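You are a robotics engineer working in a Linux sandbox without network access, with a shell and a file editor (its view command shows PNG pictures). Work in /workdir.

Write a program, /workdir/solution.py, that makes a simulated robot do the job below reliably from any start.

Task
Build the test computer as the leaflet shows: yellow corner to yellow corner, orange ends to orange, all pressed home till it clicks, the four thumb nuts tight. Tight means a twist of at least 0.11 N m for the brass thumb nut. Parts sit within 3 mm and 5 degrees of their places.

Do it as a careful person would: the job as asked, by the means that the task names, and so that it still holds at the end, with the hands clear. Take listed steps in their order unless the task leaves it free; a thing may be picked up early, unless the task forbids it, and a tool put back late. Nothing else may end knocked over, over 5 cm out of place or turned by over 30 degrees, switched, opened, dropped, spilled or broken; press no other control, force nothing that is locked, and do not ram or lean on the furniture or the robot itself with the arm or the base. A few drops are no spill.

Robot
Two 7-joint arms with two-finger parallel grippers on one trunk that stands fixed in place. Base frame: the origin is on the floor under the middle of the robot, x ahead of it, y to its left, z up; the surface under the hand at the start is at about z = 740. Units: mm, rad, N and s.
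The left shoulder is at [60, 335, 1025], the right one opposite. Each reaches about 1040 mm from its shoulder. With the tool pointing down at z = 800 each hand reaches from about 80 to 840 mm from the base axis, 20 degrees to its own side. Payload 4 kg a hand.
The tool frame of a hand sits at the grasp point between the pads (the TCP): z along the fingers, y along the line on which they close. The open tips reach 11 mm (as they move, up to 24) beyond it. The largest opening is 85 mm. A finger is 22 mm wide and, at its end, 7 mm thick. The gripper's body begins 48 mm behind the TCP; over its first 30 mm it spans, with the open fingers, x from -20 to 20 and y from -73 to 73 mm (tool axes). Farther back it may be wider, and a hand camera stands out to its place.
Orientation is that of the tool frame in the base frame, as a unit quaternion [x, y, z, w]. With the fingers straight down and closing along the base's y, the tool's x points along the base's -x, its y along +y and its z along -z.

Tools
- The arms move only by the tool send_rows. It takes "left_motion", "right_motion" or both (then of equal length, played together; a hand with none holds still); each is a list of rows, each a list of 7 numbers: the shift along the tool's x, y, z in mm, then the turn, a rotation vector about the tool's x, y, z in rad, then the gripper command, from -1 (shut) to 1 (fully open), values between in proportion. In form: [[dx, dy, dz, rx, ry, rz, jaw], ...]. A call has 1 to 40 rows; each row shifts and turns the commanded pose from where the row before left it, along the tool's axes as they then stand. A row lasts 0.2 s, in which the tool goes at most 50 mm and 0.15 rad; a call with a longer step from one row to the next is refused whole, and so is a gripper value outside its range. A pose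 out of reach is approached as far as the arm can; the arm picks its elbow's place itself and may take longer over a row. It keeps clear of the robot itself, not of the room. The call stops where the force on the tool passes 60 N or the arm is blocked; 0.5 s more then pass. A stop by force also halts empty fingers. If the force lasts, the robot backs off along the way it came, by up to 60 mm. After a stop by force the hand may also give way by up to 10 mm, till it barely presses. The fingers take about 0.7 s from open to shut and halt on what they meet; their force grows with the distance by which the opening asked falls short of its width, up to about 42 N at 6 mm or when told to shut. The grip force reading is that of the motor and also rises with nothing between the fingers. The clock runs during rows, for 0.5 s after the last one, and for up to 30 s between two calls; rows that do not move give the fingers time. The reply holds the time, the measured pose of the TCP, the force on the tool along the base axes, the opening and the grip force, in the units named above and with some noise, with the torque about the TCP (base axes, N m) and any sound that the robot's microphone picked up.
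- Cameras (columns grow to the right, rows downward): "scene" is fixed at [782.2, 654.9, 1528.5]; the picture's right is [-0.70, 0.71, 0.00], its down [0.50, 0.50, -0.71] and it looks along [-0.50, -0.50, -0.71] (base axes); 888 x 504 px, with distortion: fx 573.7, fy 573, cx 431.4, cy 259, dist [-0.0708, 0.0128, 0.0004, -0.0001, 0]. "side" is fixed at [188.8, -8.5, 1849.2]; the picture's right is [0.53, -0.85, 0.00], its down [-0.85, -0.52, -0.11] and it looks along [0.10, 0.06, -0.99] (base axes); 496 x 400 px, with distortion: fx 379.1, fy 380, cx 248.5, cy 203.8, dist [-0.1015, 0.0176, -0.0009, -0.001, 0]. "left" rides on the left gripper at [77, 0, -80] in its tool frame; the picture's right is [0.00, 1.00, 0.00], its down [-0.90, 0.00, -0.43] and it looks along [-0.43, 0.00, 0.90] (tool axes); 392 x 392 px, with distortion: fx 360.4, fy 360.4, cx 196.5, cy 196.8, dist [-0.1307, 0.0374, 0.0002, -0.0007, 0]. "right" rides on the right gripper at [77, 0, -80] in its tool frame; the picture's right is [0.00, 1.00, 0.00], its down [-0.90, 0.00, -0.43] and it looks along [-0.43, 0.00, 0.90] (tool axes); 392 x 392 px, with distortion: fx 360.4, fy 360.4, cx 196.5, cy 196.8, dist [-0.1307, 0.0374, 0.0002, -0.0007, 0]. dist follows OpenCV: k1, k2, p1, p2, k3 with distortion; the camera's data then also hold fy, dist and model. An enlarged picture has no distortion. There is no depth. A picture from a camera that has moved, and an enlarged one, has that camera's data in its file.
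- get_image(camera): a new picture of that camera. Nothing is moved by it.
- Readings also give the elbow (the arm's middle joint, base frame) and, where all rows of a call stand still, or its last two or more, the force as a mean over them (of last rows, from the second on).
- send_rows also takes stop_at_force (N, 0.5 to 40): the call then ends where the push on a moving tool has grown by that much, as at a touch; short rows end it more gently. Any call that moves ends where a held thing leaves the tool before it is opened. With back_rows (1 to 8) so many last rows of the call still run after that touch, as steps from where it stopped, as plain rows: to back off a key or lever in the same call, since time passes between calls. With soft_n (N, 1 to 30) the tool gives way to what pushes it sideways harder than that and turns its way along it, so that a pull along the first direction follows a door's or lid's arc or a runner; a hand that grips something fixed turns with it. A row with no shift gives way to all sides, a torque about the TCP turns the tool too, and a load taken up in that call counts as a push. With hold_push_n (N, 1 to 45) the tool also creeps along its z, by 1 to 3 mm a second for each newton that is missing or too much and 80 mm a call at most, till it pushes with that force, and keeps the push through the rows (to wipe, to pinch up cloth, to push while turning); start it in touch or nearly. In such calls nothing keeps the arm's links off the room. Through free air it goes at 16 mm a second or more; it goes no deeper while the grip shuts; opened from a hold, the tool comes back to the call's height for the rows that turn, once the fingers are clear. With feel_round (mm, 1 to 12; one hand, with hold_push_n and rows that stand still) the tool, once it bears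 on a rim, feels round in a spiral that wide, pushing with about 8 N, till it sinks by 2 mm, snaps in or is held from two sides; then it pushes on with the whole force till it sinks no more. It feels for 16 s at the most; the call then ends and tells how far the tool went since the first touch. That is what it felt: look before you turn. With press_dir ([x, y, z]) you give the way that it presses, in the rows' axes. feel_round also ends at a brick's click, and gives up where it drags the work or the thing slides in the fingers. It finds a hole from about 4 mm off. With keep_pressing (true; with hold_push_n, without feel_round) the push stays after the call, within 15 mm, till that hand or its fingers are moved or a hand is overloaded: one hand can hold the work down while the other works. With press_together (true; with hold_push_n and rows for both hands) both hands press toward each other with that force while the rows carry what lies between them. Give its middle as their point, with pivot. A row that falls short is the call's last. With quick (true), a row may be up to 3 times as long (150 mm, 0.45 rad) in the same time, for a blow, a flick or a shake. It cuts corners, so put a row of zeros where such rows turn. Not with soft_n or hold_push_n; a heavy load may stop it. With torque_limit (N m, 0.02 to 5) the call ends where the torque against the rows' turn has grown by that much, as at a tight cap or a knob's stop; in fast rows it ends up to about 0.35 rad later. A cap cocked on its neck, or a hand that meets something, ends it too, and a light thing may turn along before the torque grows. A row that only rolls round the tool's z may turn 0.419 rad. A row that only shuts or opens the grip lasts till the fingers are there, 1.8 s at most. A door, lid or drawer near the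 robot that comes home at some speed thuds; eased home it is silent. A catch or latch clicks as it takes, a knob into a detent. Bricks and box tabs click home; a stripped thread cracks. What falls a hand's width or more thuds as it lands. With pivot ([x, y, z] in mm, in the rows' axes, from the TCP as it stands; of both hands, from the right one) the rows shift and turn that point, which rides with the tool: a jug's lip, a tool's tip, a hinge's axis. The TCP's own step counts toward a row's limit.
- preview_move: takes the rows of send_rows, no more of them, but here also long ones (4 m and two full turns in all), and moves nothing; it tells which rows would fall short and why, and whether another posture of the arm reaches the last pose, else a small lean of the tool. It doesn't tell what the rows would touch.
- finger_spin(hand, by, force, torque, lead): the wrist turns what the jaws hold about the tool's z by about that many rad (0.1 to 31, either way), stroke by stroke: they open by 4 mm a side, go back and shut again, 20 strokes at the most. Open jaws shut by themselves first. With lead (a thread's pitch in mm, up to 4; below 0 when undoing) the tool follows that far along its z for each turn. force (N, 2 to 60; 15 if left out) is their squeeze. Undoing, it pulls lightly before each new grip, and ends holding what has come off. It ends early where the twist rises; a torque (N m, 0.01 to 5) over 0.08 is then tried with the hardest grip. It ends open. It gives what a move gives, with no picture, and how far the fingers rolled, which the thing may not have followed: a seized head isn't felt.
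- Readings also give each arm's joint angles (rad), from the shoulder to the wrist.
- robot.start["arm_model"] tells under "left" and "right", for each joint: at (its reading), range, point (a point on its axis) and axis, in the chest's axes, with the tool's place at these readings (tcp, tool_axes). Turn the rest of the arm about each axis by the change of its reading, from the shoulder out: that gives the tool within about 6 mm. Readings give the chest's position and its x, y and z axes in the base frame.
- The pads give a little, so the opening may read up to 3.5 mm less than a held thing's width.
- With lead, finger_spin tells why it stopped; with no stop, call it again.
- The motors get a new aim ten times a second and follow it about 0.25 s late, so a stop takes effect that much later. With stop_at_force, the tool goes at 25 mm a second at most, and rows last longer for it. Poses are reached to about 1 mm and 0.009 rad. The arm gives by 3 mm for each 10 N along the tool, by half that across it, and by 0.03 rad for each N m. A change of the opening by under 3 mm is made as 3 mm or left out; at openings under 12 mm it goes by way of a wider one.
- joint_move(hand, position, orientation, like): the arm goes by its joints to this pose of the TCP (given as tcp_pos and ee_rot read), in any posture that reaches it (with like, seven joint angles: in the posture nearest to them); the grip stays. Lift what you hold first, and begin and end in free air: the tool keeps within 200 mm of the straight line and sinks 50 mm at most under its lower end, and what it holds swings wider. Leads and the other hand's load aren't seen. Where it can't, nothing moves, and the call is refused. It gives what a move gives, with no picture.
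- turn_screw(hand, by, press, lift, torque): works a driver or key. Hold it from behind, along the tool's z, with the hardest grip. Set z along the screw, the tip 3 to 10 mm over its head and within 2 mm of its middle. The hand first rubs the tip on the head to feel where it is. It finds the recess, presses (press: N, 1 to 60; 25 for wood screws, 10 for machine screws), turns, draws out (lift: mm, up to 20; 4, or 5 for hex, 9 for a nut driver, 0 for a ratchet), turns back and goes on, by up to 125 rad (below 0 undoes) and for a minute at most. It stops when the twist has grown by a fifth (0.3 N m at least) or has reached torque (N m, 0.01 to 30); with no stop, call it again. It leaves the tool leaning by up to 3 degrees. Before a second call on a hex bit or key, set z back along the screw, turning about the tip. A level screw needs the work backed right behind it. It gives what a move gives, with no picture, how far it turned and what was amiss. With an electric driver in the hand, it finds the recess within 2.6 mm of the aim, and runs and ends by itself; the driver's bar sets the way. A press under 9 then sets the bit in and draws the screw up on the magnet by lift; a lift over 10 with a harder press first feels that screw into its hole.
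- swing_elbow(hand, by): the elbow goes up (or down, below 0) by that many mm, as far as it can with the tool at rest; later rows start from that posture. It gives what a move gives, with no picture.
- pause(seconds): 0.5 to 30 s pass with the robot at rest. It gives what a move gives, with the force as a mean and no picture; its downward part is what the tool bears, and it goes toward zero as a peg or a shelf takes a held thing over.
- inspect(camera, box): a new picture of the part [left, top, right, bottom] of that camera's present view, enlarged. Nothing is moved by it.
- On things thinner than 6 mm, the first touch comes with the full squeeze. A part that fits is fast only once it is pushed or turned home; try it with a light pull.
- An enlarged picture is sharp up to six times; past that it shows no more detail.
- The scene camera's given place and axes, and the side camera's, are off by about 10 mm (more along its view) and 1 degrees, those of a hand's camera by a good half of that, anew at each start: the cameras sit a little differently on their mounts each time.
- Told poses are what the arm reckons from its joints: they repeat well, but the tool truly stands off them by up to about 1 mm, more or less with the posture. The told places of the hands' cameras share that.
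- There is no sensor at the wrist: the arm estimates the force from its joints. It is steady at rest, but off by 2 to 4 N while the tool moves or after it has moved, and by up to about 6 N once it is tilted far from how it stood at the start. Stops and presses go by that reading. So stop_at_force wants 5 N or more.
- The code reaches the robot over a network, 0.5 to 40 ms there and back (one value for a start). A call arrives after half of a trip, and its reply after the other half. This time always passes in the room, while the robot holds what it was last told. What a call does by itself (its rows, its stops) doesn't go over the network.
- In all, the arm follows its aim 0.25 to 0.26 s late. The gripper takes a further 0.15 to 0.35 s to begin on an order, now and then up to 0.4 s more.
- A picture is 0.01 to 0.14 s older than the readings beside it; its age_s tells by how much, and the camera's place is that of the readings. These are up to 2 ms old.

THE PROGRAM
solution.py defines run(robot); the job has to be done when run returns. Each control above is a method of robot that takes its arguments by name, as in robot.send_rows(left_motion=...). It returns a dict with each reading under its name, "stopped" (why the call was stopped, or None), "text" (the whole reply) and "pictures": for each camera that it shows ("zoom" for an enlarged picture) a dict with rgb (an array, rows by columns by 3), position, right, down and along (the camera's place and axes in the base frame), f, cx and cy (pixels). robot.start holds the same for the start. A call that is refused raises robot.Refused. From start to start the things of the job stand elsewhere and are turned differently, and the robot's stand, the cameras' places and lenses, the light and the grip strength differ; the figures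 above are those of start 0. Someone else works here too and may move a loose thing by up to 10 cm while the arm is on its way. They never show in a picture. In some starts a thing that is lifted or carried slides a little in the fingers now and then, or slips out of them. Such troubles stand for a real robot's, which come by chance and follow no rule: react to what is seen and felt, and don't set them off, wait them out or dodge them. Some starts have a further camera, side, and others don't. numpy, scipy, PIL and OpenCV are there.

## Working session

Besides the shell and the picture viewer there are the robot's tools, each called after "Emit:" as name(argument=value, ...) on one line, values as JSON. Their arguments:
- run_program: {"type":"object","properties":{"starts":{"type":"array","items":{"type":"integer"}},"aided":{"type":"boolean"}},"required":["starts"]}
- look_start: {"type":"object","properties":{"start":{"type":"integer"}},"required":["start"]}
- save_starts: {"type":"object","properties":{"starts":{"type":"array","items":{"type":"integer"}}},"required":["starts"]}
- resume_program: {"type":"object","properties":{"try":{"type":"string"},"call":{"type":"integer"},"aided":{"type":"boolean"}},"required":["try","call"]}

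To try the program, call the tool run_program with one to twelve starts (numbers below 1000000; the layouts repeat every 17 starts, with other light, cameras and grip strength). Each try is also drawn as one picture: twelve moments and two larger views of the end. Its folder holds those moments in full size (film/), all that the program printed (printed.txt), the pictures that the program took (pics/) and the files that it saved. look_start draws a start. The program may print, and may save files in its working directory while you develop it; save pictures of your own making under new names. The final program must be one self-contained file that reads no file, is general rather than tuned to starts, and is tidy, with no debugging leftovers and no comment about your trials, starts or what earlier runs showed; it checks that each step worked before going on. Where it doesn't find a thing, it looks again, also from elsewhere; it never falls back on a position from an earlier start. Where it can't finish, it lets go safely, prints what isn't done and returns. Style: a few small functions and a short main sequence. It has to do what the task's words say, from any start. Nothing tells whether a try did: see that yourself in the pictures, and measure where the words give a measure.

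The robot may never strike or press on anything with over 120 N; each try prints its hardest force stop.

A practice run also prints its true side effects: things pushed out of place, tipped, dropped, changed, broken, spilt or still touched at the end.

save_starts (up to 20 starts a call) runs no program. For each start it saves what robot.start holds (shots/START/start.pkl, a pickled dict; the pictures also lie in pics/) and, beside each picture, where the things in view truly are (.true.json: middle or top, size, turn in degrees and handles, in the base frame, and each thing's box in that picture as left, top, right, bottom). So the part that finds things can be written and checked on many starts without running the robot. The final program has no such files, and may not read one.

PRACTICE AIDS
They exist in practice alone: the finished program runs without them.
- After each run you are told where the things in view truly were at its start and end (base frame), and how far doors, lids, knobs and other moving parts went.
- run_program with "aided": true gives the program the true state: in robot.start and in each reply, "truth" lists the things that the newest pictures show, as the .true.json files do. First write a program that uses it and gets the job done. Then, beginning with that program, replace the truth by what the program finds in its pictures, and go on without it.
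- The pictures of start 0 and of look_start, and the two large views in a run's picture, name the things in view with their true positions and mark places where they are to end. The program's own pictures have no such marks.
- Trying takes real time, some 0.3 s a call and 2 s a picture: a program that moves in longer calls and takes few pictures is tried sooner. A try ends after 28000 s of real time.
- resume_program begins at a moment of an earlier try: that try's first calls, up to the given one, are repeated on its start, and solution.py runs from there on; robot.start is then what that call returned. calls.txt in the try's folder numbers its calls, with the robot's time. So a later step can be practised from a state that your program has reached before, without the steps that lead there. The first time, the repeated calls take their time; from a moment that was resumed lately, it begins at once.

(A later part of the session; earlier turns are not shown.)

```bash
cd /workdir; cat w/rw.sh; awk -F'[][ ]' '$2>=606 && $2<=704' runs/028_start111/raw.txt | grep -v inspect | sed -e 's/ q \[[^]]*\]//' | cut -c1-230
```

```text
#!/bin/bash
# rw.sh [grep-pattern] : compact raw log of newest run
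n=$(ls /workdir/runs | tail -1)
grep -E "${1:-.}" /workdir/runs/${2:-$n}/raw.txt | sed -E 's/q \[[^]]*\]//; s/(left|right) joints allow[^]]*\]//; s/the commanded pose now.*got//; s/the force on the tool changed by as much as was asked;/FORCE/; s/send_rows //' | cut -c1-${W:-260}
[606 1128.1] send_rows l 2  [587.3, -288.1, 852.4] F [-3.0, 3.5, -1.4] M [-0.44, -0.43, 0.25] w 8.7 34.6 left joints allow a turn about the tool's z of: [2.094, -4.189]
[607 1129.0] send_rows l 2  [586.1, -286.9, 841.2] F [-2.3, 2.1, -0.6] M [-0.14, -0.45, 0.27] w 8.7 34.8 left joints allow a turn about the tool's z of: [2.094, -4.189]
[608 1129.9] send_rows l 2  [587.9, -287.6, 840.1] F [-2.1, 1.4, -0.9] M [-0.09, -0.37, 0.13] w 8.7 34.3 left joints allow a turn about the tool's z of: [2.094, -4.189]
[609 1130.8] send_rows l 2  [586.9, -287.0, 841.6] F [-2.1, 1.0, -1.2] M [-0.03, -0.35, 0.04] w 8.7 35.3 left joints allow a turn about the tool's z of: [2.094, -4.189]
[610 1133.3] send_rows l 15 {'stop_at_force': 7} [587.1, -288.1, 837.8] F [-1.7, 0.8, 0.0] M [-0.05, -0.34, 0.15] w 8.7 34.6 left joints allow a turn about the tool's z of: [2.094, -4.189] stopped in row 10 (left hand): the force 
[611 1134.4] send_rows l 3 {'hold_push_n': 19, 'press_dir': [-0.4666214175114231, 0.009254418540024983, 0.8844087338200117]} [588.4, -287.7, 837.2] F [-5.1, 5.5, 13.4] M [-0.12, -0.2, 0.15] w 9.3 34.8 left joints allow a turn abou
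[612 1135.6] send_rows l 3 {'hold_push_n': 5, 'press_dir': [-0.47326236919363845, 0.013382323805406937, 0.8808198699591147]} [588.4, -287.9, 837.2] F [-3.1, 3.4, 6.9] M [-0.11, -0.26, 0.13] w 9.3 34.6 left joints allow a turn abou
[613 1136.5] send_rows l 2  [588.0, -288.0, 837.3] F [-0.9, 1.1, 1.7] M [-0.13, -0.33, 0.13] w 9.3 34.6 left joints allow a turn about the tool's z of: [2.094, -4.189]
[614 1137.4] send_rows l 2  [587.9, -286.9, 838.2] F [-0.4, 1.2, 0.1] M [-0.12, -0.35, 0.08] w 9.3 34.7 left joints allow a turn about the tool's z of: [2.094, -4.189]
[615 1138.3] send_rows l 2  [588.6, -287.8, 840.3] F [-1.8, 1.3, -1.0] M [-0.19, -0.24, 0.13] w 9.3 34.9 left joints allow a turn about the tool's z of: [2.094, -4.189]
[616 1139.2] send_rows l 2  [588.4, -287.6, 841.2] F [-2.3, 1.4, -1.7] M [-0.14, -0.36, 0.18] w 9.3 34.9 left joints allow a turn about the tool's z of: [2.094, -4.189]
[617 1141.8] send_rows l 15 {'stop_at_force': 7} [588.7, -287.6, 837.2] F [-1.3, 1.8, -2.0] M [-0.37, -0.22, 0.18] w 9.3 34.9 left joints allow a turn about the tool's z of: [2.094, -4.189] stopped in row 10 (left hand): the force
[618 1142.9] send_rows l 3 {'hold_push_n': 19, 'press_dir': [-0.4693450487542362, 0.011663405714468611, 0.88293781784281]} [589.7, -288.0, 837.0] F [-4.7, 6.4, 13.1] M [-0.26, -0.04, 0.13] w 9.3 35.1 left joints allow a turn about
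[619 1144.0] send_rows l 3 {'hold_push_n': 5, 'press_dir': [-0.475690312723113, 0.010637425579018756, 0.8795485043807637]} [589.8, -288.1, 837.0] F [-3.1, 3.7, 6.2] M [-0.35, -0.15, 0.13] w 9.3 35.2 left joints allow a turn about 
[620 1144.9] send_rows l 2  [589.4, -288.0, 836.9] F [-1.5, 1.5, 1.2] M [-0.37, -0.28, 0.16] w 9.3 35.0 left joints allow a turn about the tool's z of: [2.094, -4.189]
[621 1145.8] send_rows l 2  [587.7, -288.4, 837.5] F [-0.8, 2.0, -0.9] M [-0.09, -0.38, 0.2] w 9.3 35.2 left joints allow a turn about the tool's z of: [2.094, -4.189]
[622 1146.8] send_rows l 2  [585.9, -290.0, 840.2] F [-2.5, 1.3, -1.6] M [-0.14, -0.27, 0.25] w 8.7 34.7 left joints allow a turn about the tool's z of: [2.094, -4.189]
[623 1147.7] send_rows l 2  [586.8, -289.0, 841.2] F [-2.4, 1.8, -1.9] M [-0.2, -0.32, 0.23] w 8.7 34.7 left joints allow a turn about the tool's z of: [2.094, -4.189]
[624 1150.3] send_rows l 15 {'stop_at_force': 7} [587.4, -289.0, 836.9] F [-2.3, 1.8, -0.6] M [-0.2, -0.4, 0.19] w 8.7 35.1 left joints allow a turn about the tool's z of: [2.094, -4.189] stopped in row 11 (left hand): the force o
[625 1151.5] send_rows l 3 {'hold_push_n': 19, 'press_dir': [-0.4693450487542362, 0.011663405714468611, 0.88293781784281]} [588.3, -288.9, 836.8] F [-5.0, 6.7, 13.2] M [-0.24, -0.28, 0.17] w 9.3 34.5 left joints allow a turn about
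[626 1152.6] send_rows l 3 {'hold_push_n': 30, 'press_dir': [-0.4783888142339553, 0.015777261252355124, 0.8780063897507836]} [590.1, -289.1, 835.3] F [-6.9, 10.9, 24.5] M [-0.14, -0.18, 0.24] w 9.6 34.3 left joints allow a turn ab
[627 1153.7] send_rows l 3 {'hold_push_n': 5, 'press_dir': [-0.4858799087387999, 0.020885697546305426, 0.8737760021435588]} [588.5, -289.7, 834.9] F [-3.4, 4.7, 9.7] M [-0.39, -0.3, 0.22] w 9.3 34.8 left joints allow a turn about 
[628 1154.6] send_rows l 2  [588.2, -289.6, 834.9] F [-1.9, 1.6, 2.8] M [-0.39, -0.4, 0.25] w 9.3 34.8 left joints allow a turn about the tool's z of: [2.094, -4.189]
[629 1155.5] send_rows l 2  [584.4, -286.8, 836.8] F [-1.3, 1.4, -1.0] M [-0.12, -0.35, -0.12] w 9.3 34.1 left joints allow a turn about the tool's z of: [2.094, -4.189]
[630 1156.5] send_rows l 2  [585.4, -287.4, 841.4] F [-2.0, 2.2, -0.6] M [-0.28, -0.37, 0.11] w 9.3 34.9 left joints allow a turn about the tool's z of: [2.094, -4.189]
[631 1157.4] send_rows l 2  [585.6, -287.6, 840.4] F [-2.0, 2.5, -0.2] M [-0.31, -0.34, 0.14] w 9.3 34.2 left joints allow a turn about the tool's z of: [2.094, -4.189]
[632 1160.4] send_rows l 14 {'stop_at_force': 7} [586.3, -288.0, 834.9] F [-1.9, 3.4, 0.1] M [-0.36, -0.4, 0.27] w 9.3 35.0 left joints allow a turn about the tool's z of: [2.094, -4.189] stopped in row 13 (left hand): the force o
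[633 1161.5] send_rows l 3 {'hold_push_n': 19, 'press_dir': [-0.47055023753598524, 0.013033231039368709, 0.882276945660206]} [587.3, -287.9, 834.3] F [-6.2, 8.9, 14.5] M [-0.32, -0.4, 0.32] w 8.7 34.9 left joints allow a turn abou
[634 1162.6] send_rows l 3 {'hold_push_n': 30, 'press_dir': [-0.47567670263081585, 0.013379063465557423, 0.8795184337096403]} [588.6, -287.8, 833.6] F [-7.8, 12.7, 25.4] M [-0.35, -0.28, 0.2] w 9.3 35.2 left joints allow a turn ab
[635 1163.8] send_rows l 3 {'hold_push_n': 5, 'press_dir': [-0.48319323113016677, 0.015763121529710128, 0.8753718212220618]} [587.7, -288.4, 833.9] F [-2.9, 5.9, 9.3] M [-0.46, -0.48, 0.28] w 9.3 34.8 left joints allow a turn abou
[636 1165.3] send_rows l 1  [587.6, -288.3, 833.8] F [-2.4, 3.2, -1.1] M [-0.42, -0.41, 0.25] w 22.0 0.0 left joints allow a turn about the tool's z of: [2.094, -4.189]
[637 1166.4] send_rows l 3  [585.8, -282.3, 834.2] F [-1.0, 3.4, -1.0] M [-0.43, -0.23, 0.05] w 22.0 0.0 left joints allow a turn about the tool's z of: [2.094, -4.189]
[638 1167.9] send_rows l 5  [586.6, -264.6, 878.0] F [-2.1, 0.7, -1.5] M [-0.07, -0.4, -0.02] w 22.0 0.1 left joints allow a turn about the tool's z of: [2.094, -4.189]
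[639 1169.5] send_rows r 1  [367.8, -458.2, 1095.2] F [-0.4, -0.1, -0.5] M [-0.06, 0.04, 0.13] w 0.0 26.6 right joints allow a turn about the tool's z of: [3.665, -2.443]
[640 1172.9] send_rows l 14  [630.6, 198.5, 1039.2] F [-1.6, 2.1, -0.8] M [-0.16, -0.41, 0.03] w 22.0 0.1 left joints allow a turn about the tool's z of: [2.094, -4.538]
[641 1175.8] send_rows l 12  [367.7, 458.9, 1096.3] F [-2.6, 0.9, -1.2] M [0.03, -0.46, 0.1] w 22.0 0.0 left joints allow a turn about the tool's z of: [1.92, -4.014]
[642 1178.5] send_rows r 11  [588.0, -293.9, 861.4] F [0.8, 1.0, -1.0] M [-0.12, 0.16, 0.1] w 0.0 27.3 right joints allow a turn about the tool's z of: [4.189, -3.316]
[643 1179.7] send_rows r 3  [586.4, -294.8, 842.7] F [-0.9, 0.6, -0.6] M [-0.11, -0.25, 0.07] w 0.0 26.9 right joints allow a turn about the tool's z of: [4.189, -3.316]
[644 1180.6] send_rows r 2  [588.2, -294.8, 844.1] F [-0.4, 0.0, -1.5] M [-0.12, 0.01, 0.09] w 0.0 27.4 right joints allow a turn about the tool's z of: [4.189, -3.316]
[645 1181.5] send_rows r 2  [587.1, -294.2, 842.9] F [0.3, 0.7, -0.7] M [-0.17, 0.03, -0.06] w 0.0 27.4 right joints allow a turn about the tool's z of: [4.189, -3.316]
[646 1185.8] send_rows r 19 {'stop_at_force': 30} [586.7, -293.7, 821.6] F [0.6, 1.6, -0.7] M [-0.26, 0.1, 0.0] w 0.0 27.1 right joints allow a turn about the tool's z of: [4.189, -3.316]
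[647 1186.9] send_rows r 3  [588.0, -294.9, 844.1] F [-0.7, 2.5, -0.7] M [-0.42, -0.16, 0.08] w 0.0 27.1 right joints allow a turn about the tool's z of: [4.189, -3.316]
[648 1187.8] send_rows r 2  [587.7, -295.2, 842.8] F [-0.1, 1.2, -1.2] M [-0.17, -0.1, 0.04] w 0.0 27.1 right joints allow a turn about the tool's z of: [4.189, -3.316]
[649 1188.8] send_rows r 2  [586.9, -294.1, 842.9] F [-0.7, 1.0, -0.5] M [-0.16, -0.11, 0.03] w 0.0 26.7 right joints allow a turn about the tool's z of: [4.189, -3.316]
[650 1193.9] send_rows r 23 {'stop_at_force': 40} [586.8, -293.6, 815.5] F [-1.0, 1.5, -1.9] M [-0.27, -0.14, 0.09] w 0.0 26.6 right joints allow a turn about the tool's z of: [4.189, -3.316]
[651 1195.6] send_rows r 6  [587.9, -294.5, 871.8] F [0.2, 0.4, -1.5] M [-0.04, 0.05, 0.01] w 0.0 26.8 right joints allow a turn about the tool's z of: [4.189, -3.316]
[652 1198.4] send_rows r 11  [638.7, -440.4, 1067.0] F [0.2, 0.6, -1.2] M [-0.12, -0.02, 0.08] w 0.0 27.5 right joints allow a turn about the tool's z of: [5.061, -1.396]
[653 1200.9] send_rows r 5  [638.5, -440.4, 1066.8] F [0.6, -0.3, -0.9] M [-0.03, -0.01, 0.18] w 85.2 0.1 right joints allow a turn about the tool's z of: [5.061, -1.396]
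[655 1203.2] send_rows r 8  [587.1, -214.8, 964.1] F [0.0, 0.7, -1.7] M [-0.07, 0.07, 0.07] w 85.2 0.1 right joints allow a turn about the tool's z of: [5.061, -2.269]
[656 1203.9] send_rows r 1  [587.3, -215.0, 964.4] F [0.0, 0.6, -1.7] M [-0.07, 0.07, 0.07] w 85.2 0.0 right joints allow a turn about the tool's z of: [5.061, -2.269]
[658 1206.5] send_rows r 10  [655.4, -254.9, 964.4] F [0.8, 2.1, -1.3] M [-0.39, 0.14, 0.25] w 85.2 0.1 right joints allow a turn about the tool's z of: [3.665, -2.967]
[659 1207.2] send_rows r 1  [655.4, -255.0, 964.6] F [0.8, 2.1, -1.3] M [-0.4, 0.12, 0.24] w 85.2 0.1 right joints allow a turn about the tool's z of: [3.665, -2.967]
[661 1209.6] send_rows r 9  [656.0, -333.8, 964.3] F [1.0, 0.5, -0.6] M [-0.07, 0.34, 0.04] w 85.2 0.1 right joints allow a turn about the tool's z of: [2.793, -3.84]
[662 1210.3] send_rows r 1  [656.1, -333.7, 964.2] F [1.0, 0.4, -0.6] M [-0.03, 0.3, 0.03] w 85.2 0.0 right joints allow a turn about the tool's z of: [2.793, -3.84]
[664 1216.5] send_rows r 1  [656.1, -333.7, 964.3] F [1.0, 0.5, -0.7] M [-0.06, 0.32, 0.02] w 38.4 0.1 right joints allow a turn about the tool's z of: [2.793, -3.84]
[665 1218.2] send_rows r 6  [586.6, -265.8, 854.6] F [0.4, 0.3, -2.4] M [-0.04, 0.03, -0.03] w 38.4 0.0 right joints allow a turn about the tool's z of: [3.316, -3.84]
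[667 1219.5] send_rows r 3  [584.2, -267.1, 842.3] F [-0.1, 1.4, 0.0] M [-0.23, 0.09, 0.15] w 38.4 0.0 right joints allow a turn about the tool's z of: [3.316, -3.84]
[668 1220.4] send_rows r 2  [583.8, -266.3, 841.0] F [1.2, 1.0, -0.6] M [-0.27, 0.28, 0.06] w 38.4 0.2 right joints allow a turn about the tool's z of: [3.316, -3.84]
[669 1221.3] send_rows r 2  [583.9, -266.8, 841.1] F [-1.5, 0.3, -0.2] M [0.12, -0.2, 0.04] w 38.4 0.1 right joints allow a turn about the tool's z of: [3.316, -3.84]
[670 1224.2] send_rows r 12 {'stop_at_force': 9} [577.1, -269.6, 805.6] F [-0.8, -0.3, -1.5] M [0.15, -0.02, 0.1] w 38.4 0.1 right joints allow a turn about the tool's z of: [3.491, -3.84]
[671 1225.5] send_rows r 1  [577.4, -266.0, 810.1] F [0.1, 3.9, 5.2] M [-0.03, 0.17, 0.21] w 28.8 34.8 right joints allow a turn about the tool's z of: [3.491, -3.84]
[672 1227.1] send_rows r 1  [577.2, -266.6, 809.9] F [0.1, -1.4, -0.3] M [-0.14, 0.01, 0.12] w 38.1 0.1 right joints allow a turn about the tool's z of: [3.491, -3.84]
[673 1228.2] send_rows r 3  [579.7, -268.2, 818.0] F [0.3, 1.8, -1.5] M [-0.31, 0.13, 0.02] w 38.1 0.1 right joints allow a turn about the tool's z of: [3.491, -3.84]
[674 1229.7] send_rows r 5  [586.5, -262.1, 859.0] F [0.6, 0.0, -1.9] M [0.02, 0.16, 0.03] w 38.1 0.1 right joints allow a turn about the tool's z of: [3.316, -3.84]
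[675 1233.0] send_rows r 10  [639.8, -502.1, 1073.7] F [-0.2, -0.2, -1.3] M [0.03, -0.11, 0.07] w 38.1 0.0 right joints allow a turn about the tool's z of: [3.316, -3.665]
[676 1235.2] send_rows r 5  [639.9, -502.4, 1074.2] F [-1.2, -0.3, -1.7] M [0.0, -0.19, 0.12] w 84.9 0.2 right joints allow a turn about the tool's z of: [3.316, -3.665]
[678 1238.0] send_rows r 7  [643.1, -316.6, 964.2] F [0.0, 0.4, -1.2] M [-0.13, 0.01, 0.08] w 84.9 0.0 right joints allow a turn about the tool's z of: [2.793, -3.84]
[679 1238.7] send_rows r 1  [643.2, -316.5, 964.2] F [0.0, 0.4, -1.2] M [-0.12, 0.02, 0.06] w 84.9 0.1 right joints allow a turn about the tool's z of: [2.793, -3.84]
[681 1241.1] send_rows r 9  [644.4, -236.5, 963.8] F [0.4, 0.5, -1.4] M [-0.34, -0.02, -0.05] w 84.9 0.0 right joints allow a turn about the tool's z of: [3.665, -2.967]
[682 1241.8] send_rows r 1  [644.4, -236.6, 964.0] F [0.4, 0.5, -1.4] M [-0.33, -0.02, -0.05] w 84.9 0.1 right joints allow a turn about the tool's z of: [3.665, -2.967]
[684 1244.2] send_rows r 9  [575.9, -196.8, 964.3] F [-0.4, 0.1, -1.2] M [-0.18, -0.11, 0.1] w 84.9 0.2 right joints allow a turn about the tool's z of: [5.061, -2.269]
[685 1244.9] send_rows r 1  [576.0, -196.9, 963.8] F [-0.4, 0.1, -1.2] M [-0.18, -0.11, 0.09] w 84.9 0.1 right joints allow a turn about the tool's z of: [5.061, -2.269]
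[687 1256.2] send_rows r 1  [576.0, -196.9, 963.9] F [-0.5, 0.1, -1.1] M [-0.17, -0.1, 0.1] w 38.8 0.1 right joints allow a turn about the tool's z of: [5.061, -2.269]
[688 1260.2] send_rows r 17  [557.0, -274.4, 855.5] F [-0.9, -0.2, -2.1] M [0.05, -0.13, 0.06] w 38.8 0.2 right joints allow a turn about the tool's z of: [3.84, -4.189]
[690 1261.5] send_rows r 3  [560.9, -273.7, 840.8] F [-0.8, -0.4, -1.4] M [0.16, -0.15, 0.1] w 38.8 0.0 right joints allow a turn about the tool's z of: [4.014, -4.189]
[691 1262.4] send_rows r 2  [561.0, -273.8, 841.2] F [-0.8, -0.4, -1.5] M [0.14, -0.15, 0.09] w 38.8 0.0 right joints allow a turn about the tool's z of: [4.014, -4.189]
[692 1263.3] send_rows r 2  [560.3, -273.1, 841.4] F [-0.6, 0.8, -0.5] M [-0.14, -0.06, -0.08] w 38.8 0.1 right joints allow a turn about the tool's z of: [4.014, -4.189]
[693 1266.4] send_rows r 13 {'stop_at_force': 9} [569.5, -271.3, 806.6] F [-0.6, -0.4, -1.4] M [0.13, -0.08, 0.11] w 38.8 0.0 right joints allow a turn about the tool's z of: [4.014, -4.189]
[694 1267.7] send_rows r 1  [569.4, -271.6, 806.8] F [-0.3, -0.9, -0.6] M [0.09, 0.11, 0.19] w 33.2 34.9 right joints allow a turn about the tool's z of: [4.014, -4.189]
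[695 1269.0] send_rows r 4 {'stop_at_force': 25} [567.9, -269.6, 811.0] F [0.8, 3.3, -15.1] M [0.1, -0.01, 0.0] w 27.9 34.5 right joints allow a turn about the tool's z of: [4.014, -4.189]
[696 1270.2] send_rows r 3  [568.9, -273.5, 856.9] F [-2.4, 1.3, -16.5] M [0.2, -0.15, 0.13] w 27.9 34.5 right joints allow a turn about the tool's z of: [3.84, -4.189]
[697 1272.3] send_rows r 14  [530.1, -128.4, 851.1] F [-0.7, 0.5, -1.2] M [-0.09, -0.3, -0.04] w 0.0 28.3 right joints allow a turn about the tool's z of: [4.363, -3.665] stopped in row 8 (right hand): the held thing left the tool
[698 1275.5] send_rows r 13  [637.0, -440.3, 1066.5] F [-0.1, 0.5, -1.2] M [-0.22, -0.08, -0.1] w 0.0 28.4 right joints allow a turn about the tool's z of: [5.061, -1.571]
[699 1278.0] send_rows r 5  [636.9, -440.5, 1066.6] F [-0.2, 0.6, -1.2] M [-0.22, -0.08, -0.11] w 84.9 0.1 right joints allow a turn about the tool's z of: [5.061, -1.571]
[701 1279.7] send_rows r 5  [603.0, -343.7, 1015.2] F [-0.9, 0.2, -1.5] M [-0.18, -0.14, 0.21] w 84.9 0.1 right joints allow a turn about the tool's z of: [5.236, -1.92]
[702 1280.4] send_rows r 1  [603.1, -343.8, 1015.0] F [-0.9, 0.3, -1.5] M [-0.2, -0.15, 0.2] w 84.9 0.0 right joints allow a turn about the tool's z of: [5.236, -1.92]
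[704 1283.0] send_rows r 10  [514.4, -393.1, 1015.5] F [-0.3, 1.2, -1.1] M [-0.16, 0.02, -0.01] w 84.9 0.1 right joints allow a turn about the tool's z of: [5.934, -1.396]
```

```bash
cd /workdir; cat w/src/d_arm.py w/src/e_bench.py
```

```text
# ---------------------------------------------------------------- one arm with its gripper and camera

class Linkage:
    """The kinematics of one arm, in the base frame."""

    def __init__(self, start, side):
        model, chest = start["arm_model"][side], np.array(start["chest position"])
        self.zero, self.limits = np.array(model["at"]), np.array(model["range"])
        self.points, self.axes = np.array(model["point"]) + chest, unit(np.array(model["axis"]))
        self.tool = shift(*(chest + model["tcp"]))
        self.tool[:3, :3] = np.array(model["tool_axes"]).T
        self.shoulder = self.points[1]

    def forward(self, q):
        """The tool's pose, and a point and the direction of each joint's axis."""
        turns = Rotation.from_rotvec(self.axes * (q - self.zero)[:, None]).as_matrix()
        R, t, points, axes = np.eye(3), np.zeros(3), np.zeros((7, 3)), np.zeros((7, 3))
        for i in range(7):
            points[i], axes[i] = R @ self.points[i] + t, R @ self.axes[i]
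            R = R @ turns[i]
            t = points[i] - R @ self.points[i]
        T = shift(*t)
        T[:3, :3] = R
        return T @ self.tool, points, axes

    def solve(self, T):
        """Joint angles with the elbow up that reach T well inside their ranges, or None."""
        wrist = carry(T, (0, 0, -310)) - self.shoulder
        length = np.linalg.norm(wrist)
        if not 255 < length < 722:
            return None
        bend = np.arccos((length ** 2 - 421 ** 2 - 314 ** 2) / (2 * 421 * 314))
        lean = np.arccos(wrist[2] / length) - np.arcsin(314 * np.sin(bend) / length)
        q = np.array([np.arctan2(wrist[1], wrist[0]) * self.axes[0, 2], lean, 0, bend, 0, np.pi - lean - bend, 0])
        for _ in range(25):
            now, points, axes = self.forward(q)
            error = np.r_[(T[:3, 3] - now[:3, 3]) / 300, untwist(T @ inv(now))[3:]]
            if np.abs(error).max() < 1e-3:
                q = (q + np.pi) % (2 * np.pi) - np.pi
                if q[5] < 0:
                    q[4:] = (q[4:] * (1, -1, 1) + (2 * np.pi, np.pi, 2 * np.pi)) % (2 * np.pi) - np.pi
                room = np.minimum(q - self.limits[:, 0], self.limits[:, 1] - q)
                return q if np.all(room > (0.3, 0.2, 0, 0.04, 0.3, 0.1, 0.25)) and q[5] > 0.3 else None
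            J = np.delete(np.c_[np.cross(axes, now[:3, 3] - points) / 300, axes], 2, axis=0)
            step = np.linalg.solve(J @ J.T + 1e-3 * np.eye(6), J @ error)
            q += np.insert(step / max(1, np.abs(step).max()), 2, 0)
        return None

    def limbs(self, q):
        """The upper arm and the forearm as boxes."""
        _, points, axes = self.forward(q)
        rows = []
        for A, B, hinge in ((points[1], points[3], axes[1]), (points[3], points[5], axes[3])):
            along = unit(B - A)
            across = unit(np.cross(along, hinge))
            rows.append(np.r_[(A + B) / 2, 48, 68, np.linalg.norm(B - A) / 2 + 45, across, np.cross(along, across), along])
        return np.array(rows)

    def raised(self, T, height):
        """The pose that much higher, drawn in as far as the arm's length asks."""
        wrist = carry(T, (0, 0, -310)) + (0, 0, height) - self.shoulder
        excess = np.linalg.norm(wrist[:2]) - np.sqrt(max(715 ** 2 - wrist[2] ** 2, 0))
        return shift(*-unit(wrist[:2]) * np.clip(excess, 0, height), height) @ T

    def sweep(self, A, qa, B, qb):
        """Tool poses with their joint angles from A to B, along a straight line in joint angles."""
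        fine = [self.forward(qa + (qb - qa) * s)[0] for s in np.linspace(0, 1, 9)]
        n = int(max(max(d / 45, a / 7.8) for d, a in map(apart, fine, fine[1:])) * 8) + 1
        first, last = untwist(inv(fine[0]) @ A), untwist(inv(fine[-1]) @ B)
        return [(self.forward(qa + (qb - qa) * s)[0] @ twist(first + (last - first) * s), qa + (qb - qa) * s) for s in np.linspace(0, 1, n + 1)[1:]]


MOUNT = shift(77, 0, -80) @ turn("y", -25.45) @ turn("z", 90)
REST, BERTH = np.array([-0.4, 0.05, 0, 1.65, 0, 1.44, 0]), Solid([box(230, 230, (-310, 125))])


def bare(narrow, wide):
    """The solids of an empty gripper, with their poses in the tool's frame."""
    return [(fingers(narrow, wide), SAME), (WRIST, SAME)]


class Link:
    """The robot with its latest readings."""

    def __init__(self, robot):
        self.robot, self.readings, self.clicks = robot, robot.start, 0

    def act(self, control, **arguments):
        try:
            self.readings = getattr(self.robot, control)(**arguments)
        except self.robot.Refused as refusal:
            raise Trouble(f"{control} was refused: {refusal}")
        self.clicks += len(re.findall("snap|click", str(self.readings.get("heard"))))
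        return self.readings


class Hand:
    def __init__(self, link, side):
        self.link, self.side = link, side
        self.arm = Linkage(link.readings, side)
        self.lens = link.readings["pictures"][side]
        self.mount, self.white, self.opening = MOUNT, cast(self.lens["rgb"]), 85.0
        self.part = self.move = self.held = self.barred = None

    def read(self, name):
        return np.array(self.link.readings[f"{self.side}_{name}"], float)

    def tool(self):
        T = shift(*self.read("tcp_pos"))
        T[:3, :3] = Rotation.from_quat(self.read("ee_rot")).as_matrix()
        return T

    def send(self, steps, **options):
        rows = [[*map(float, step), self.opening / 42.5 - 1] for step in steps]
        reply = self.link.act("send_rows", **{f"{self.side}_motion": rows}, **options)
        if self.part and self.read("width") < 1.5:
            part, self.part = self.part, None
            part.last = self.tool() @ self.held
            raise Trouble(f"the {part.name} has left the fingers")
        return reply

    def follow(self, poses, stride=48, rest=1, **options):
        """Move through the poses; gives the last reply."""
        poses, steps = [self.tool(), *poses], []
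        for A, B in zip(poses, poses[1:]):
            v = untwist(inv(A) @ B)
            n = int(np.ceil(max(np.linalg.norm(v[:3]) / stride, np.linalg.norm(v[3:]) / 0.145) - 1e-4))
            steps += [np.r_[v[:3] / n @ twist(v * i / n)[:3, :3], v[3:] / n] for i in range(n)]
        steps += [np.zeros(6)] * max(rest, not steps)
        for i in range(0, len(steps), 40):
            reply = self.send(steps[i:i + 40], **options)
            if reply["stopped"]:
                break
        return reply

    def settle(self, T):
        """Go to T in a straight line and take out what is left of the error."""
        for _ in range(3):
            self.follow([T], stride=12)
            distance, angle = apart(self.tool(), T)
            if distance < 0.35 and angle < 0.3:
                break

    def feel(self, T, force, stride=1.2):
        """Creep toward T till the push has grown by force; tells whether it did."""
        return bool(self.follow([T], stride, rest=0, stop_at_force=force)["stopped"])

    def push(self, force):
        """Bear straight down with that force."""
        self.send([np.zeros(6)] * 3, hold_push_n=force, press_dir=(-self.tool()[2, :3]).tolist())

    def resting_place(self):
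        return self.arm.forward(np.r_[REST[:6], np.clip(self.read("joint angles")[6], -2.5, 2.5)])[0]

    def cross(self, poses, stride):
        """Follow a long way in stages, raising the elbow wherever it has sunk."""
        for stage in np.array_split(poses, len(poses) // 22 + 1):
            if len(poses) > 6 and abs(self.read("joint angles")[2]) > 0.5:
                self.link.act("swing_elbow", hand=self.side, by=300)
            stopped = self.follow(stage, stride)["stopped"]
            if stopped:
                self.follow([], rest=4)
                raise Trouble(f"the {self.side} arm was stopped: {stopped}")

    def load(self, with_part=True):
        """The solids that ride with the tool, with their poses in its frame."""
        width = round(float(self.read("width")))
        return bare(width, width) + ([(self.part.solid, self.held)] if self.part and with_part else [])

    def boxes(self):
        return np.vstack([self.arm.limbs(self.read("joint angles")), *(solid.at(self.tool() @ T) for solid, T in self.load())])

    def set_jaws(self, opening):
        if opening != self.opening:
            self.opening = float(opening)
            self.send([np.zeros(6)])

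    def look(self, point, radius, screens=()):
        """An enlarged picture of a ball round the point."""
        ray = carry(inv(self.tool() @ self.mount), point)
        flat, (k1, k2) = ray[:2] / ray[2], self.lens["dist"][:2]
        square = min(flat @ flat, 1.0)
        centre = self.lens["f"] * flat * (1 + k1 * square + k2 * square ** 2) + (self.lens["cx"], self.lens["cy"])
        size = np.array(self.lens["rgb"].shape[1::-1])
        half = np.clip(self.lens["f"] * radius / ray[2], 32, size.min() / 2)
        centre = np.clip(centre, half, size - half)
        window = [int(round(v)) for v in (*(centre - half), *(centre + half))]
        picture = self.link.robot.inspect(camera=self.side, box=window)["pictures"]["zoom"]
        T = shift(*self.read("tcp_pos"))
        T[:3, :3] = Rotation.from_matrix(np.c_[picture["right"], picture["down"], picture["along"]] @ MOUNT[:3, :3].T).as_matrix()
        view = View(picture, T @ self.mount, self.white, screens)
        view.hand, view.tool = self, T
        return view


def viewpoint(point, distance, bearing, slant):
    """The tool pose from which the camera sees the point, looking toward bearing at slant degrees from plumb."""
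    return shift(*point) @ turn("z", bearing) @ turn("y", -slant) @ DOWN @ turn("z", 90) @ shift(z=-distance) @ inv(MOUNT)


# ---------------------------------------------------------------- the bench and the ways across it

BRUSH = 1.2  # by how much a fingertip may brush the mat or the table
ALOFT = 895  # the height from which an empty hand passes over the tallest part


class Bench:
    """What is known so far: the frame of the seated board, the parts and the hands."""

    def __init__(self, robot):
        self.link = Link(robot)
        self.hands = [Hand(self.link, side) for side in ("left", "right")]
        self.parts, self.frame = kit_parts(), None
        self.leaflet = LEAFLET_STRIP, shift(200, 0, TABLE) @ turn("y", -66)
        self.board, self.active, self.before = self.parts[0], None, None
        for hand in self.hands:
            self.other(hand).barred = np.vstack([hand.arm.limbs(REST), BERTH.at(hand.arm.forward(REST)[0])])

    def other(self, hand):
        return self.hands[hand is self.hands[0]]

    def things(self, *without):
        """Solids with their poses: the furnishings and the parts that lie or sit somewhere."""
        known = [(TRUNK, SAME)] + [(p.solid, p.pose) for p in self.parts if p.pose is not None and p not in without]
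        if self.frame is None:
            return known + [(UNSEEN, SAME)]
        fixed = (PLATE, SAME), (HOLDERS, SAME), (FLOORING, shift(z=-BRUSH)), (FURNITURE, SAME), self.leaflet
        return known + [(solid, self.frame @ T) for solid, T in fixed]

    def carried(self, *without):
        return [(solid, hand.tool() @ T) for hand in self.hands for solid, T in hand.load(hand.part not in without)]

    def obstacles(self, *without):
        return np.vstack([solid.at(T) for solid, T in self.things(*without)])

    def goals(self, part):
        return [(self.board.pose if self.board.seated else self.frame) @ part.seat @ turn("z", degrees) for degrees in part.turns]

    def goal(self, part, near):
        return min(self.goals(part), key=lambda goal: apart(goal, near)[1])

    def in_place(self, part, T):
        """Whether a part at T sits in its place, though it may not be fast yet."""
        offset = inv(self.goal(part, T)) @ T
        yaw, tilt = apart(SAME, offset)[1] * (part.solid is not NUT), 180 - slant(offset)
        return np.linalg.norm(offset[:2, 3]) < 2.5 and offset[2, 3] < 2.5 + NUT_REST * (part.solid is NUT) and max(yaw, tilt) < 4

    def likelihood(self, part, T):
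        """A factor for how well a part can be at T: neither sunk into a known thing nor afloat."""
        pieces, obstacles = part.solid.at(T), self.obstacles(part)
        core = pieces[[pieces[:, 3:6].prod(1).argmax()]]
        core[:, 3:6] *= 0.4
        sunk = gaps(core, obstacles)[0] < -0.5 and np.any(np.array(apart(T, self.goal(part, T))) > (10, 20))
        return 0.3 if sunk else 0.6 if gaps(pieces, obstacles)[0] > 4 else 1

    def screens(self, hand, point, radius, *without):
        """The pieces of known things that may hide a ball round the point from the hand's camera."""
        eye, near = (hand.tool() @ hand.mount)[:3, 3], []
        for solid, T in self.things(*without) + self.carried(*without):
            start, end = carry(inv(T), [eye, point])
            line = np.linspace(start, end, 12)[:, None]
            away = np.linalg.norm(np.maximum(np.abs(line - solid.pieces[:, :3]) - solid.pieces[:, 3:6], 0), axis=2)
            close = (away < np.linspace(10, radius + 10, 12)[:, None]).any(0)
            if close.any() and solid not in (FLOORING, FURNITURE, UNSEEN, WRIST, *without):
                near.append((Solid(solid.pieces[close]), T))
        return near

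    def look(self, hand, point, radius, *without):
        return hand.look(point, radius, self.screens(hand, point, radius * 1.4, *without))


def clearance(T, obstacles, load):
    return min(gaps(solid.at(T @ place), obstacles)[0] - 6 * (solid is WRIST) for solid, place in load)


def room(hand, T, obstacles, load, q=None, own=3):
    """The least gap round the load and the arm with the tool at T; below zero if out of reach."""
    gap = clearance(T, obstacles, load)
    if gap > -1:
        q = hand.arm.solve(T) if q is None else q
        gap = -99 if q is None else min(gap, gaps(hand.arm.limbs(q), obstacles[own:])[0] - 10)
    return gap


def posture(hand, T, obstacles):
    """The joint angles at T, if there, backed off and raised the arm is clear of things and of the other's resting place."""
    for P in (T @ shift(z=-50), hand.arm.raised(T, 40), T):
        q = hand.arm.solve(P)
        if q is None or q[0] > 1.25:
            return None
        limbs = hand.arm.limbs(q)
        if gaps(limbs, obstacles[3:]) < 12 or gaps(np.vstack([limbs, WRIST.at(P)]), hand.barred) < 20:
            return None
    return q


def effort(hand, *postures):
    """How much the arm has to swing to go through these postures, and to reach across the trunk."""
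    swings = np.abs(np.diff([hand.read("joint angles"), *postures], axis=0)).max(1)
    return swings.sum() + 15 * sum(max(q[0] - 0.55, 0) for q in postures)


def line(A, B, step=15):
    v = untwist(inv(A) @ B)
    return [A @ twist(v * s) for s in np.linspace(0, 1, int(max(np.linalg.norm(v[:3]), 150 * np.linalg.norm(v[3:])) / step) + 2)[1:]]


def route(bench, hand, T, margin):
    """Tool poses that lead to T, by that margin over whatever is in between; None if there is no such way."""
    start, load, q, obstacles = hand.tool(), hand.load(), hand.read("joint angles"), bench.obstacles()
    other, ends = bench.other(hand).boxes(), ((start, q), (T, hand.arm.solve(T)))
    tight = [min(room(hand, P, obstacles, load, angles), 10) - 1 for P, angles in ends]
    parted = min(margin, *(room(hand, P, other, load, angles, 0) - 1 for P, angles in ends))

    def free(P, angles, need=None):
        need = need or min(margin, *(gap + max(apart(P, end)[0] - 15, 0) / 8 for gap, end in zip(tight, (start, T))))
        return room(hand, P, obstacles, load, angles) > need and room(hand, P, other, load, angles, 0) > parted

    aloft = ALOFT if not hand.part and apart(start, T)[0] > 100 else 0
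    for level in sorted(min(start[2, 3], T[2, 3]) + np.arange(0, 360, 20), key=lambda level: level < aloft) if tight[1] > -2 else ():
        A, B = (hand.arm.raised(P, max(level - P[2, 3], 0)) for P in (start, T))
        qa, qb = q if level <= start[2, 3] else hand.arm.solve(A), hand.arm.solve(B)
        if qa is not None and qb is not None:
            across = hand.arm.sweep(A, qa, B, qb)
            plumb = [(P, qa, min(tight[0], 2.5)) for P in line(start, A)] + [(P, qb, min(tight[1], 2.5)) for P in line(B, T)]
            if all(free(*step) for step in across + plumb):
                return [A, *(P for P, _ in across), T]
    return None


def pass_to(bench, hand, T):
    """Take the tool toward T, slowly if the only way is narrow; tells whether there was a way."""
    for margin, stride in ((20, 48), (6, 15)):
        if way := route(bench, hand, T, margin):
            hand.cross(way, stride)
            return True
    return False


def park(bench, hand):
    if apart(hand.tool(), hand.resting_place())[0] > 20:
        pass_to(bench, hand, hand.resting_place())


def travel(bench, hand, T):
    """Bring the tool to T through free air, with the other arm out of the way unless it holds something."""
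    if hand.arm.solve(T) is None:
        raise Trouble(f"out of the {hand.side} arm's reach")
    bench.active = hand
    if not bench.other(hand).part:
        park(bench, bench.other(hand))
    if room(hand, T, bench.other(hand).boxes(), hand.load(), own=0) < 2:
        raise Trouble("the other arm is in the way")
    for _ in range(3):
        if not pass_to(bench, hand, T):
            raise Trouble(f"no free way for the {hand.side} arm")
        distance, angle = apart(hand.tool(), T)
        if distance < 3 and angle < 2:
            return
    raise Trouble(f"the {hand.side} arm did not arrive")
```

```bash
cd /workdir; for s in 102 103 104 106 108 112 114 118; do echo "== $s"; grep -E "insert|placed|release|feel press" runs/028_start$s/log.txt | awk '/insert/{n++; last=$0; if(n==1) first=$0} /release/{name=$5" "$6} /placed/{sub(/^\[[^]]*\] +insert /,"",last); if (n>1 || name !~ /thumb|mainb|proce/) print name, "n="n, last; n=0} /feel press/{print "      ", $5,$6,$7,$8,$9,$10,$11,$12,$13,$14}' | cut -c1-150; done
```

```text
== 102
socket frame n=1 True feel:[-0.  -0.   1.4] 19:[ 0.3  0.6 -0.2] F16 30:[ 0.3  1.  -1.7] F28 5:[ 0.5  0.6 -1.1] F5
       press 30 True short by [-0.2 -0.9 15. ] F
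chipset heat n=3 True feel:[0.2 1.4 4. ] 19:[-0.4  1.8  2.4] F16* 5:[-0.4  1.8  2.5] F5
wireless module n=1 True feel:[ 0.5 -1.1  6. ] 19:[ 0.3 -0.7  0.3] F13* 5:[ 0.3 -0.7  0.4] F4
security module n=1 True feel:[ 0.3 -0.2  6.7] 19:[-0.1  0.2  0.9] F11* 5:[-0.1  0.2  1. ] F5
beeper module n=3 True feel:[ 1.3 -0.   6.8] 19:[ 0.3 -0.1  0.3] F9* 5:[ 0.3 -0.1  0.4] F5
boot stick n=1 True feel:[-0.2  0.1  6.9] 19:[-0.1  0.4 -0.3] F9* 5:[-0.1  0.4 -0.2] F5
memory module n=4 True feel:[ 1.1 -0.6  6. ] 19:[ 1.1 -0.6  6. ] F18 5:[ 1.1 -0.3  5.9] F2
memory module n=1 True feel:[-0.   0.1  5.7] 19:[0.5 0.4 3.7] F16 30:[1.  1.8 0.3] F27* 5:[0.9 1.6 0.2] F6
tower cooler n=1 True feel:[-0.1 -0.4  5.8] 19:[-0.5 -0.7  4.1] F15* 5:[-0.5 -0.7  4.1] F1
cooler fan n=1 True feel:[0.1 0.4 2.3] 19:[0.8 0.4 1.1] F16* 5:[0.8 0.4 1.1] F4
video card n=1 True feel:[0.5 0.1 6.8] 19:[0.8 0.2 5.5] F14 30:[1.  0.9 0.6] F24* 5:[0.9 0.9 0.6] F3
== 103
socket frame n=1 True feel:[0.3 0.2 1.5] 19:[-0.   0.5 -0.2] F17* 5:[-0.   0.5 -0.1] F4
chipset heat n=1 True feel:[0.1 0.2 1.8] 19:[ 0.1 -0.3  0.2] F18* 5:[ 0.1 -0.3  0.2] F4
wireless module n=3 True feel:[-0.2  0.5  4.9] 19:[-0.   1.  -0.2] F9* 5:[-0.   1.  -0.2] F4
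security module n=3 True feel:[0.2 0.7 6.3] 19:[0.2 1.  0.2] F12* 5:[0.2 1.  0.3] F6
beeper module n=2 True feel:[0.1 0.1 5.5] 19:[ 0.1  0.7 -1.1] F9* 5:[ 0.2  0.8 -1. ] F4
boot stick n=1 True feel:[ 0.3 -0.1  8.6] 19:[ 0.  -0.2  4.3] F12 30:[0.1 0.  0.2] F28* 5:[0.1 0.1 0.3] F4
memory module n=1 True feel:[0.3 0.7 4.9] 19:[1.1 0.9 2.8] F16 30:[ 0.8  1.1 -0.1] F28* 5:[ 0.8  0.8 -0.1] F4
memory module n=1 True feel:[0.7 0.6 5.1] 19:[0.7 1.3 3.2] F16 30:[ 0.7  1.9 -0.2] F26* 5:[ 0.7  1.8 -0.2] F4
tower cooler n=1 True feel:[-0.1  0.2  1.7] 19:[0.2 0.7 1.3] F17 30:[-0.  -0.1  0.4] F25* 5:[-0.  -0.1  0.4] F3
cooler fan n=1 True feel:[ 0.3  0.1 24. ] 19:[ 0.4  0.3 10.4] F0 30:[1.  0.6 6.8] F25* 5:[1.  0.6 6.8] F3
video card n=1 True feel:[ 0.  -0.4  8.5] 19:[ 0.9 -0.   7.5] F17 30:[ 1.4 -0.5  1.5] F22* 5:[ 1.2 -0.5  1.5] F4
== 104
       press 30 False short by [ 0.8 -0.5 11.7] F
chipset heat n=10 True feel:[0.2 0.1 1.6] 19:[0.1 0.3 1.4] F18 30:[ 0.1  0.1 -0.3] F28* 5:[ 0.1  0.1 -0.3] F4
wireless module n=3 True feel:[-0.7  0.1  5.5] 19:[-0.   1.5  0.1] F12* 5:[-0.   1.5  0.1] F5
security module n=3 True feel:[-0.3  0.9  6.3] 19:[0.  1.5 0.3] F14* 5:[0.  1.5 0.4] F6
beeper module n=1 True feel:[ 0.2 -0.1  4.6] 19:[ 0.2 -0.2 -1.5] F9* 5:[ 0.2 -0.3 -1.4] F5
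boot stick n=1 True feel:[0.5 0.2 7.5] 19:[0.4 0.1 4.5] F15 30:[0.4 0.3 0.2] F30* 5:[0.5 0.5 0.4] F4
memory module n=1 True feel:[ 0.1 -0.5  5.2] 19:[ 0.7 -0.2  3. ] F17 30:[0.7 0.5 0.3] F28* 5:[0.7 0.3 0.3] F6
memory module n=5 True feel:[ 0.6 -0.   3.8] 19:[0.8 0.4 1.6] F16 30:[ 0.5  2.2 -1.6] F27* 5:[ 0.6  0.8 -1.3] F6
tower cooler n=1 True feel:[0.4 0.9 2.2] 19:[ 0.3 -0.   0.4] F15 30:[ 0.5  0.3 -1.3] F27* 5:[ 0.5  0.3 -1.3] F-0
cooler fan n=1 True feel:[ 1.  -0.5  2.4] 19:[0.4 0.1 1. ] F15* 5:[ 0.5 -0.4  1. ] F5
video card n=1 True feel:[0.8 0.4 7.9] 19:[0.9 0.1 6.7] F16 30:[1.2 0.2 1.3] F20* 5:[0.9 0.2 1.3] F2
== 106
socket frame n=10 True feel:[0.6 0.3 1.7] 19:[0.7 0.5 1.4] F20 30:[0.8 0.6 1.3] F30 5:[0.8 0.4 1.6] F4
       press 30 True short by [ 0.1 0.5 15.1] F
chipset heat n=1 True feel:[ 0.6 -0.1  1.5] 19:[ 0.9 -0.1 -0.4] F16* 5:[ 0.9 -0.1 -0.4] F4
wireless module n=1 True feel:[ 0.1 -0.5  6. ] 19:[0.5 2.  0.2] F13 30:[ 0.6  1.8 -1.1] F28 5:[ 0.6  1.4 -0.7] F5
       press 30 True short by [ 0.9 -0.7 20.6] F
       press 40 True short by [ 2.2 -3.9 20.3] F
security module n=3 True feel:[-0.2  0.1  6.7] 19:[-0.2  1.   0.2] F10* 5:[-0.2  1.1  0.2] F4
beeper module n=1 True feel:[ 0.2 -0.4  4.7] 19:[ 0.3 -0.3 -0.6] F12* 5:[ 0.3 -0.4 -0.5] F4
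boot stick n=1 True feel:[-0.1  0.1  6.4] 19:[-0.   0.5  0.3] F10* 5:[0.1 0.5 0.3] F6
memory module n=1 True feel:[ 0.2 -0.4  4.7] 19:[0.8 0.  3. ] F16 30:[ 0.8  0.7 -0.4] F27* 5:[ 0.8  0.5 -0.4] F4
memory module n=1 True feel:[-0.2  0.2  4.9] 19:[0.  0.8 2.8] F15 30:[ 0.2  1.8 -0.4] F27* 5:[ 0.3  0.9 -0.3] F4
tower cooler n=1 True feel:[0.6 0.5 1.9] 19:[0.8 0.5 1.6] F16 30:[0.3 0.4 0.2] F24* 5:[0.3 0.4 0.2] F2
cooler fan n=1 True feel:[-0.1 -0.   1.9] 19:[0.1 0.3 1.6] F18 30:[-0.   0.2 -0.5] F27* 5:[-0.   0.1 -0.4] F4
video card n=1 True feel:[ 0.2 -0.3  7.7] 19:[0.5 0.4 6.9] F16 30:[ 0.3 -0.4  0.9] F20* 5:[ 0.1 -0.4  0.9] F5
== 108
socket frame n=1 True feel:[0.2 0.2 1.1] 19:[ 0.1  0.5 -0.3] F18 30:[ 0.1  0.8 -1.2] F30 5:[ 0.   0.7 -1. ] F6
       press 30 True short by [ 0.2 0.3 15. ]
chipset heat n=1 True feel:[-0.6 -0.1  3. ] 19:[-0.8  0.1  2.5] F18 30:[-0.7  0.   0.1] F27* 5:[-0.6  0.   0.1] F4
wireless module n=4 True feel:[ 1.4 -0.1  5.4] 19:[ 1.4 -0.5  0.5] F12* 5:[ 1.5 -0.5  0.5] F5
security module n=1 True feel:[0.2 0.6 4.2] 19:[-0.3  0.2 -0.4] F13* 5:[-0.3  0.3 -0.4] F5
beeper module n=1 True feel:[-0.3 -0.   5.5] 19:[ 0.2  0.6 -0.6] F11* 5:[ 0.1  0.6 -0.6] F5
boot stick n=1 True feel:[0.  0.2 5.3] 19:[-0.1  0.4  0.2] F12* 5:[-0.1  0.4  0.2] F4
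memory module n=1 True feel:[0.1 0.1 4.9] 19:[0.1 0.5 2.9] F17 30:[ 0.4  0.5 -0.2] F28* 5:[ 0.4  0.5 -0.2] F4
memory module n=1 True feel:[-0.1 -0.   4.7] 19:[0.3 0.5 2.6] F17 30:[ 0.4  1.9 -0.6] F27* 5:[ 0.4  1.1 -0.6] F4
tower cooler n=1 True feel:[-0.1  0.2  1.5] 19:[0.3 0.3 1.1] F16 30:[-0.1  0.2 -0.5] F26* 5:[-0.1  0.1 -0.5] F2
cooler fan n=1 True feel:[-0.5 -0.   2.4] 19:[-0.4  0.3  2. ] F17 30:[-1.   0.2  0.8] F29* 5:[-1.   0.2  0.8] F4
video card n=1 True feel:[0.5 0.5 7.2] 19:[0.5 0.1 6.5] F16 30:[0.7 1.  0.8] F24* 5:[0.5 1.  0.8] F3
thumb nut n=8 True feel:[-0.1 -1.8  2.1]
== 112
socket frame n=1 True feel:[ 0.  -0.4  1.1] 19:[ 0.1 -0.6 -2. ] F16* 5:[ 0.1 -0.6 -2. ] F4
chipset heat n=1 True feel:[-0.4 -0.3  2.6] 19:[-0.5 -0.3  2.3] F18 30:[ 0.2 -0.3 -3.1] F24* 5:[ 0.3 -0.3 -3.1] F5
wireless module n=1 True feel:[ 0.2 -0.   4.4] 19:[-0.2  0.1  3.5] F19 30:[-0.1  2.4 -1.4] F22 5:[-0.   2.  -1.1] F6
       press 30 False short by [ 3.3 -3.6 14.8] F
security module n=2 True feel:[-1.5 -0.   5.8] 19:[-1.5 -0.1 -0.2] F12* 5:[-1.6 -0.  -0.1] F4
beeper module n=1 True feel:[ 0.4 -0.   4.9] 19:[ 0.4 -0.1 -1.1] F10* 5:[ 0.5 -0.  -1. ] F5
boot stick n=1 True feel:[-0.   0.2  7.6] 19:[-0.   0.4  0.5] F10* 5:[-0.   0.4  0.5] F4
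memory module n=1 True feel:[ 0.1 -0.2  4.7] 19:[0.2 0.5 2.3] F17 30:[ 0.4  0.6 -0.4] F28* 5:[ 0.4  0.2 -0.4] F4
memory module n=1 True feel:[ 0.6 -0.7  5. ] 19:[0.1 1.3 3.1] F16 30:[ 0.6  2.4 -0.5] F27* 5:[ 0.2  1.3 -0.7] F6
tower cooler n=1 True feel:[-0.   0.5  1.3] 19:[0.4 1.  0.9] F16 30:[ 0.5  0.3 -1.6] F22* 5:[ 0.5  0.3 -1.7] F1
cooler fan n=1 True feel:[-0.7  0.1  2.3] 19:[-0.5  0.1  1. ] F16* 5:[-0.5  0.1  1.1] F4
video card n=15 True feel:[-0.3  0.3  7. ] 19:[-0.2  0.6  6.2] F16 30:[-0.3  0.6 -0.6] F23* 5:[-0.3  0.6 -0.6] F3
== 114
socket frame n=1 True feel:[0.3 0.1 1. ] 19:[ 0.2  0.3 -0.3] F19* 5:[ 0.2  0.2 -0.2] F5
chipset heat n=1 True feel:[-0.4  0.1  2. ] 19:[0.1 0.4 1.6] F19 30:[-0.3  0.4  0.9] F31* 5:[-0.3  0.4  0.9] F5
wireless module n=1 True feel:[-0.1  0.1  5.2] 19:[-0.1 -0.2  0.1] F12* 5:[-0.1 -0.3  0.2] F4
security module n=1 True feel:[-0.  -0.2  5.8] 19:[-0.1 -0.2 -0.2] F11* 5:[-0.1 -0.2 -0.1] F4
beeper module n=2 True feel:[ 0.2 -0.1  5.7] 19:[ 0.4 -0.8  3.2] F14 30:[ 3.2 -3.4  1.5] F24 5:[ 3.  -3.5  1.6] F9
       press 30 False short by [ 5.1 0.9 17.9] F
       press 40 False short by [ 3.2 0.9 22.2] F
beeper module n=1 True feel:[0.2 0.3 5.7] 19:[ 0.3  0.5 -0.2] F11* 5:[ 0.2  0.5 -0.2] F5
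boot stick n=1 True feel:[-0.1 -0.   7.1] 19:[ 0.  -0.   0.1] F6* 5:[ 0.  -0.   0.1] F5
memory module n=3 True feel:[0.9 0.3 5.2] 19:[0.6 0.2 3.2] F15 30:[0.7 0.6 0. ] F28* 5:[0.7 0.8 0.1] F7
memory module n=1 True feel:[0.4 0.1 4.9] 19:[0.2 0.2 3.5] F18 30:[ 0.6  0.8 -0. ] F23* 5:[ 0.5  0.8 -0. ] F4
tower cooler n=1 True feel:[-0.4  0.4  1.4] 19:[0.3 0.3 1. ] F15 30:[0.1 0.  0.2] F26* 5:[0.1 0.  0.2] F3
cooler fan n=1 True feel:[-0.  -0.4  2. ] 19:[-0.1  0.1  0.7] F17* 5:[-0.1  0.1  0.7] F4
video card n=1 True feel:[ 0.4 -0.4  7.4] 19:[ 0.8 -1.2  6.1] F14 30:[ 1.  -0.8  1.4] F23* 5:[ 0.8 -0.7  1.4] F4
== 118
socket frame n=1 True feel:[-0.1  0.4  1.7] 19:[0.3 0.6 0.1] F16 30:[ 0.4  0.9 -2. ] F28 5:[ 0.1  0.9 -1. ] F5
       press 30 True short by [ 1.2 0.5 15.1] F
chipset heat n=1 True feel:[-0.5  0.2  2.1] 19:[-0.2  0.2  0.5] F17* 5:[-0.2  0.3  0.5] F4
wireless module n=2 True feel:[-0.5 -0.9  6.2] 19:[ 0.9 -0.8  5.4] F17 30:[ 2.8 -0.6 -0.3] F24* 5:[ 3.  -0.6 -0.1] F5
security module n=1 True feel:[0.5 0.4 6.2] 19:[0.4 1.  0.1] F12* 5:[0.3 1.  0.2] F4
beeper module n=10 True feel:[-0.1 -0.3  5.4] 19:[ 0.2 -0.1 -0.3] F10* 5:[ 0.2 -0.2 -0.3] F5
boot stick n=3 True feel:[-0.2  0.7  8.9] 19:[0.1 1.1 4.1] F13 30:[0.1 0.8 0. ] F29* 5:[0.1 0.8 0.1] F5
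memory module n=1 True feel:[ 0.1 -0.5  5.1] 19:[0.5 0.1 3. ] F16 30:[0.6 0.4 0.1] F28* 5:[0.6 0.4 0.2] F3
memory module n=1 True feel:[0.8 0.1 5.3] 19:[0.1 1.1 4.2] F18 30:[0.4 1.4 0.3] F28* 5:[0.4 1.3 0.3] F4
tower cooler n=1 True feel:[-0.1 -0.2  1.3] 19:[0.5 0.5 0.9] F17 30:[ 0.2  0.3 -0. ] F25* 5:[0.3 0.3 0.1] F3
cooler fan n=1 True feel:[ 0.2 -1.   2. ] 19:[ 0.3 -0.4  0.9] F17* 5:[ 0.3 -0.4  0.9] F4
video card n=10 True feel:[-0.1  0.1 11.2] 19:[ 0.6 -0.6  9.8] F16 30:[0.8 0.8 5.6] F23* 5:[0.7 0.8 5.6] F2
```

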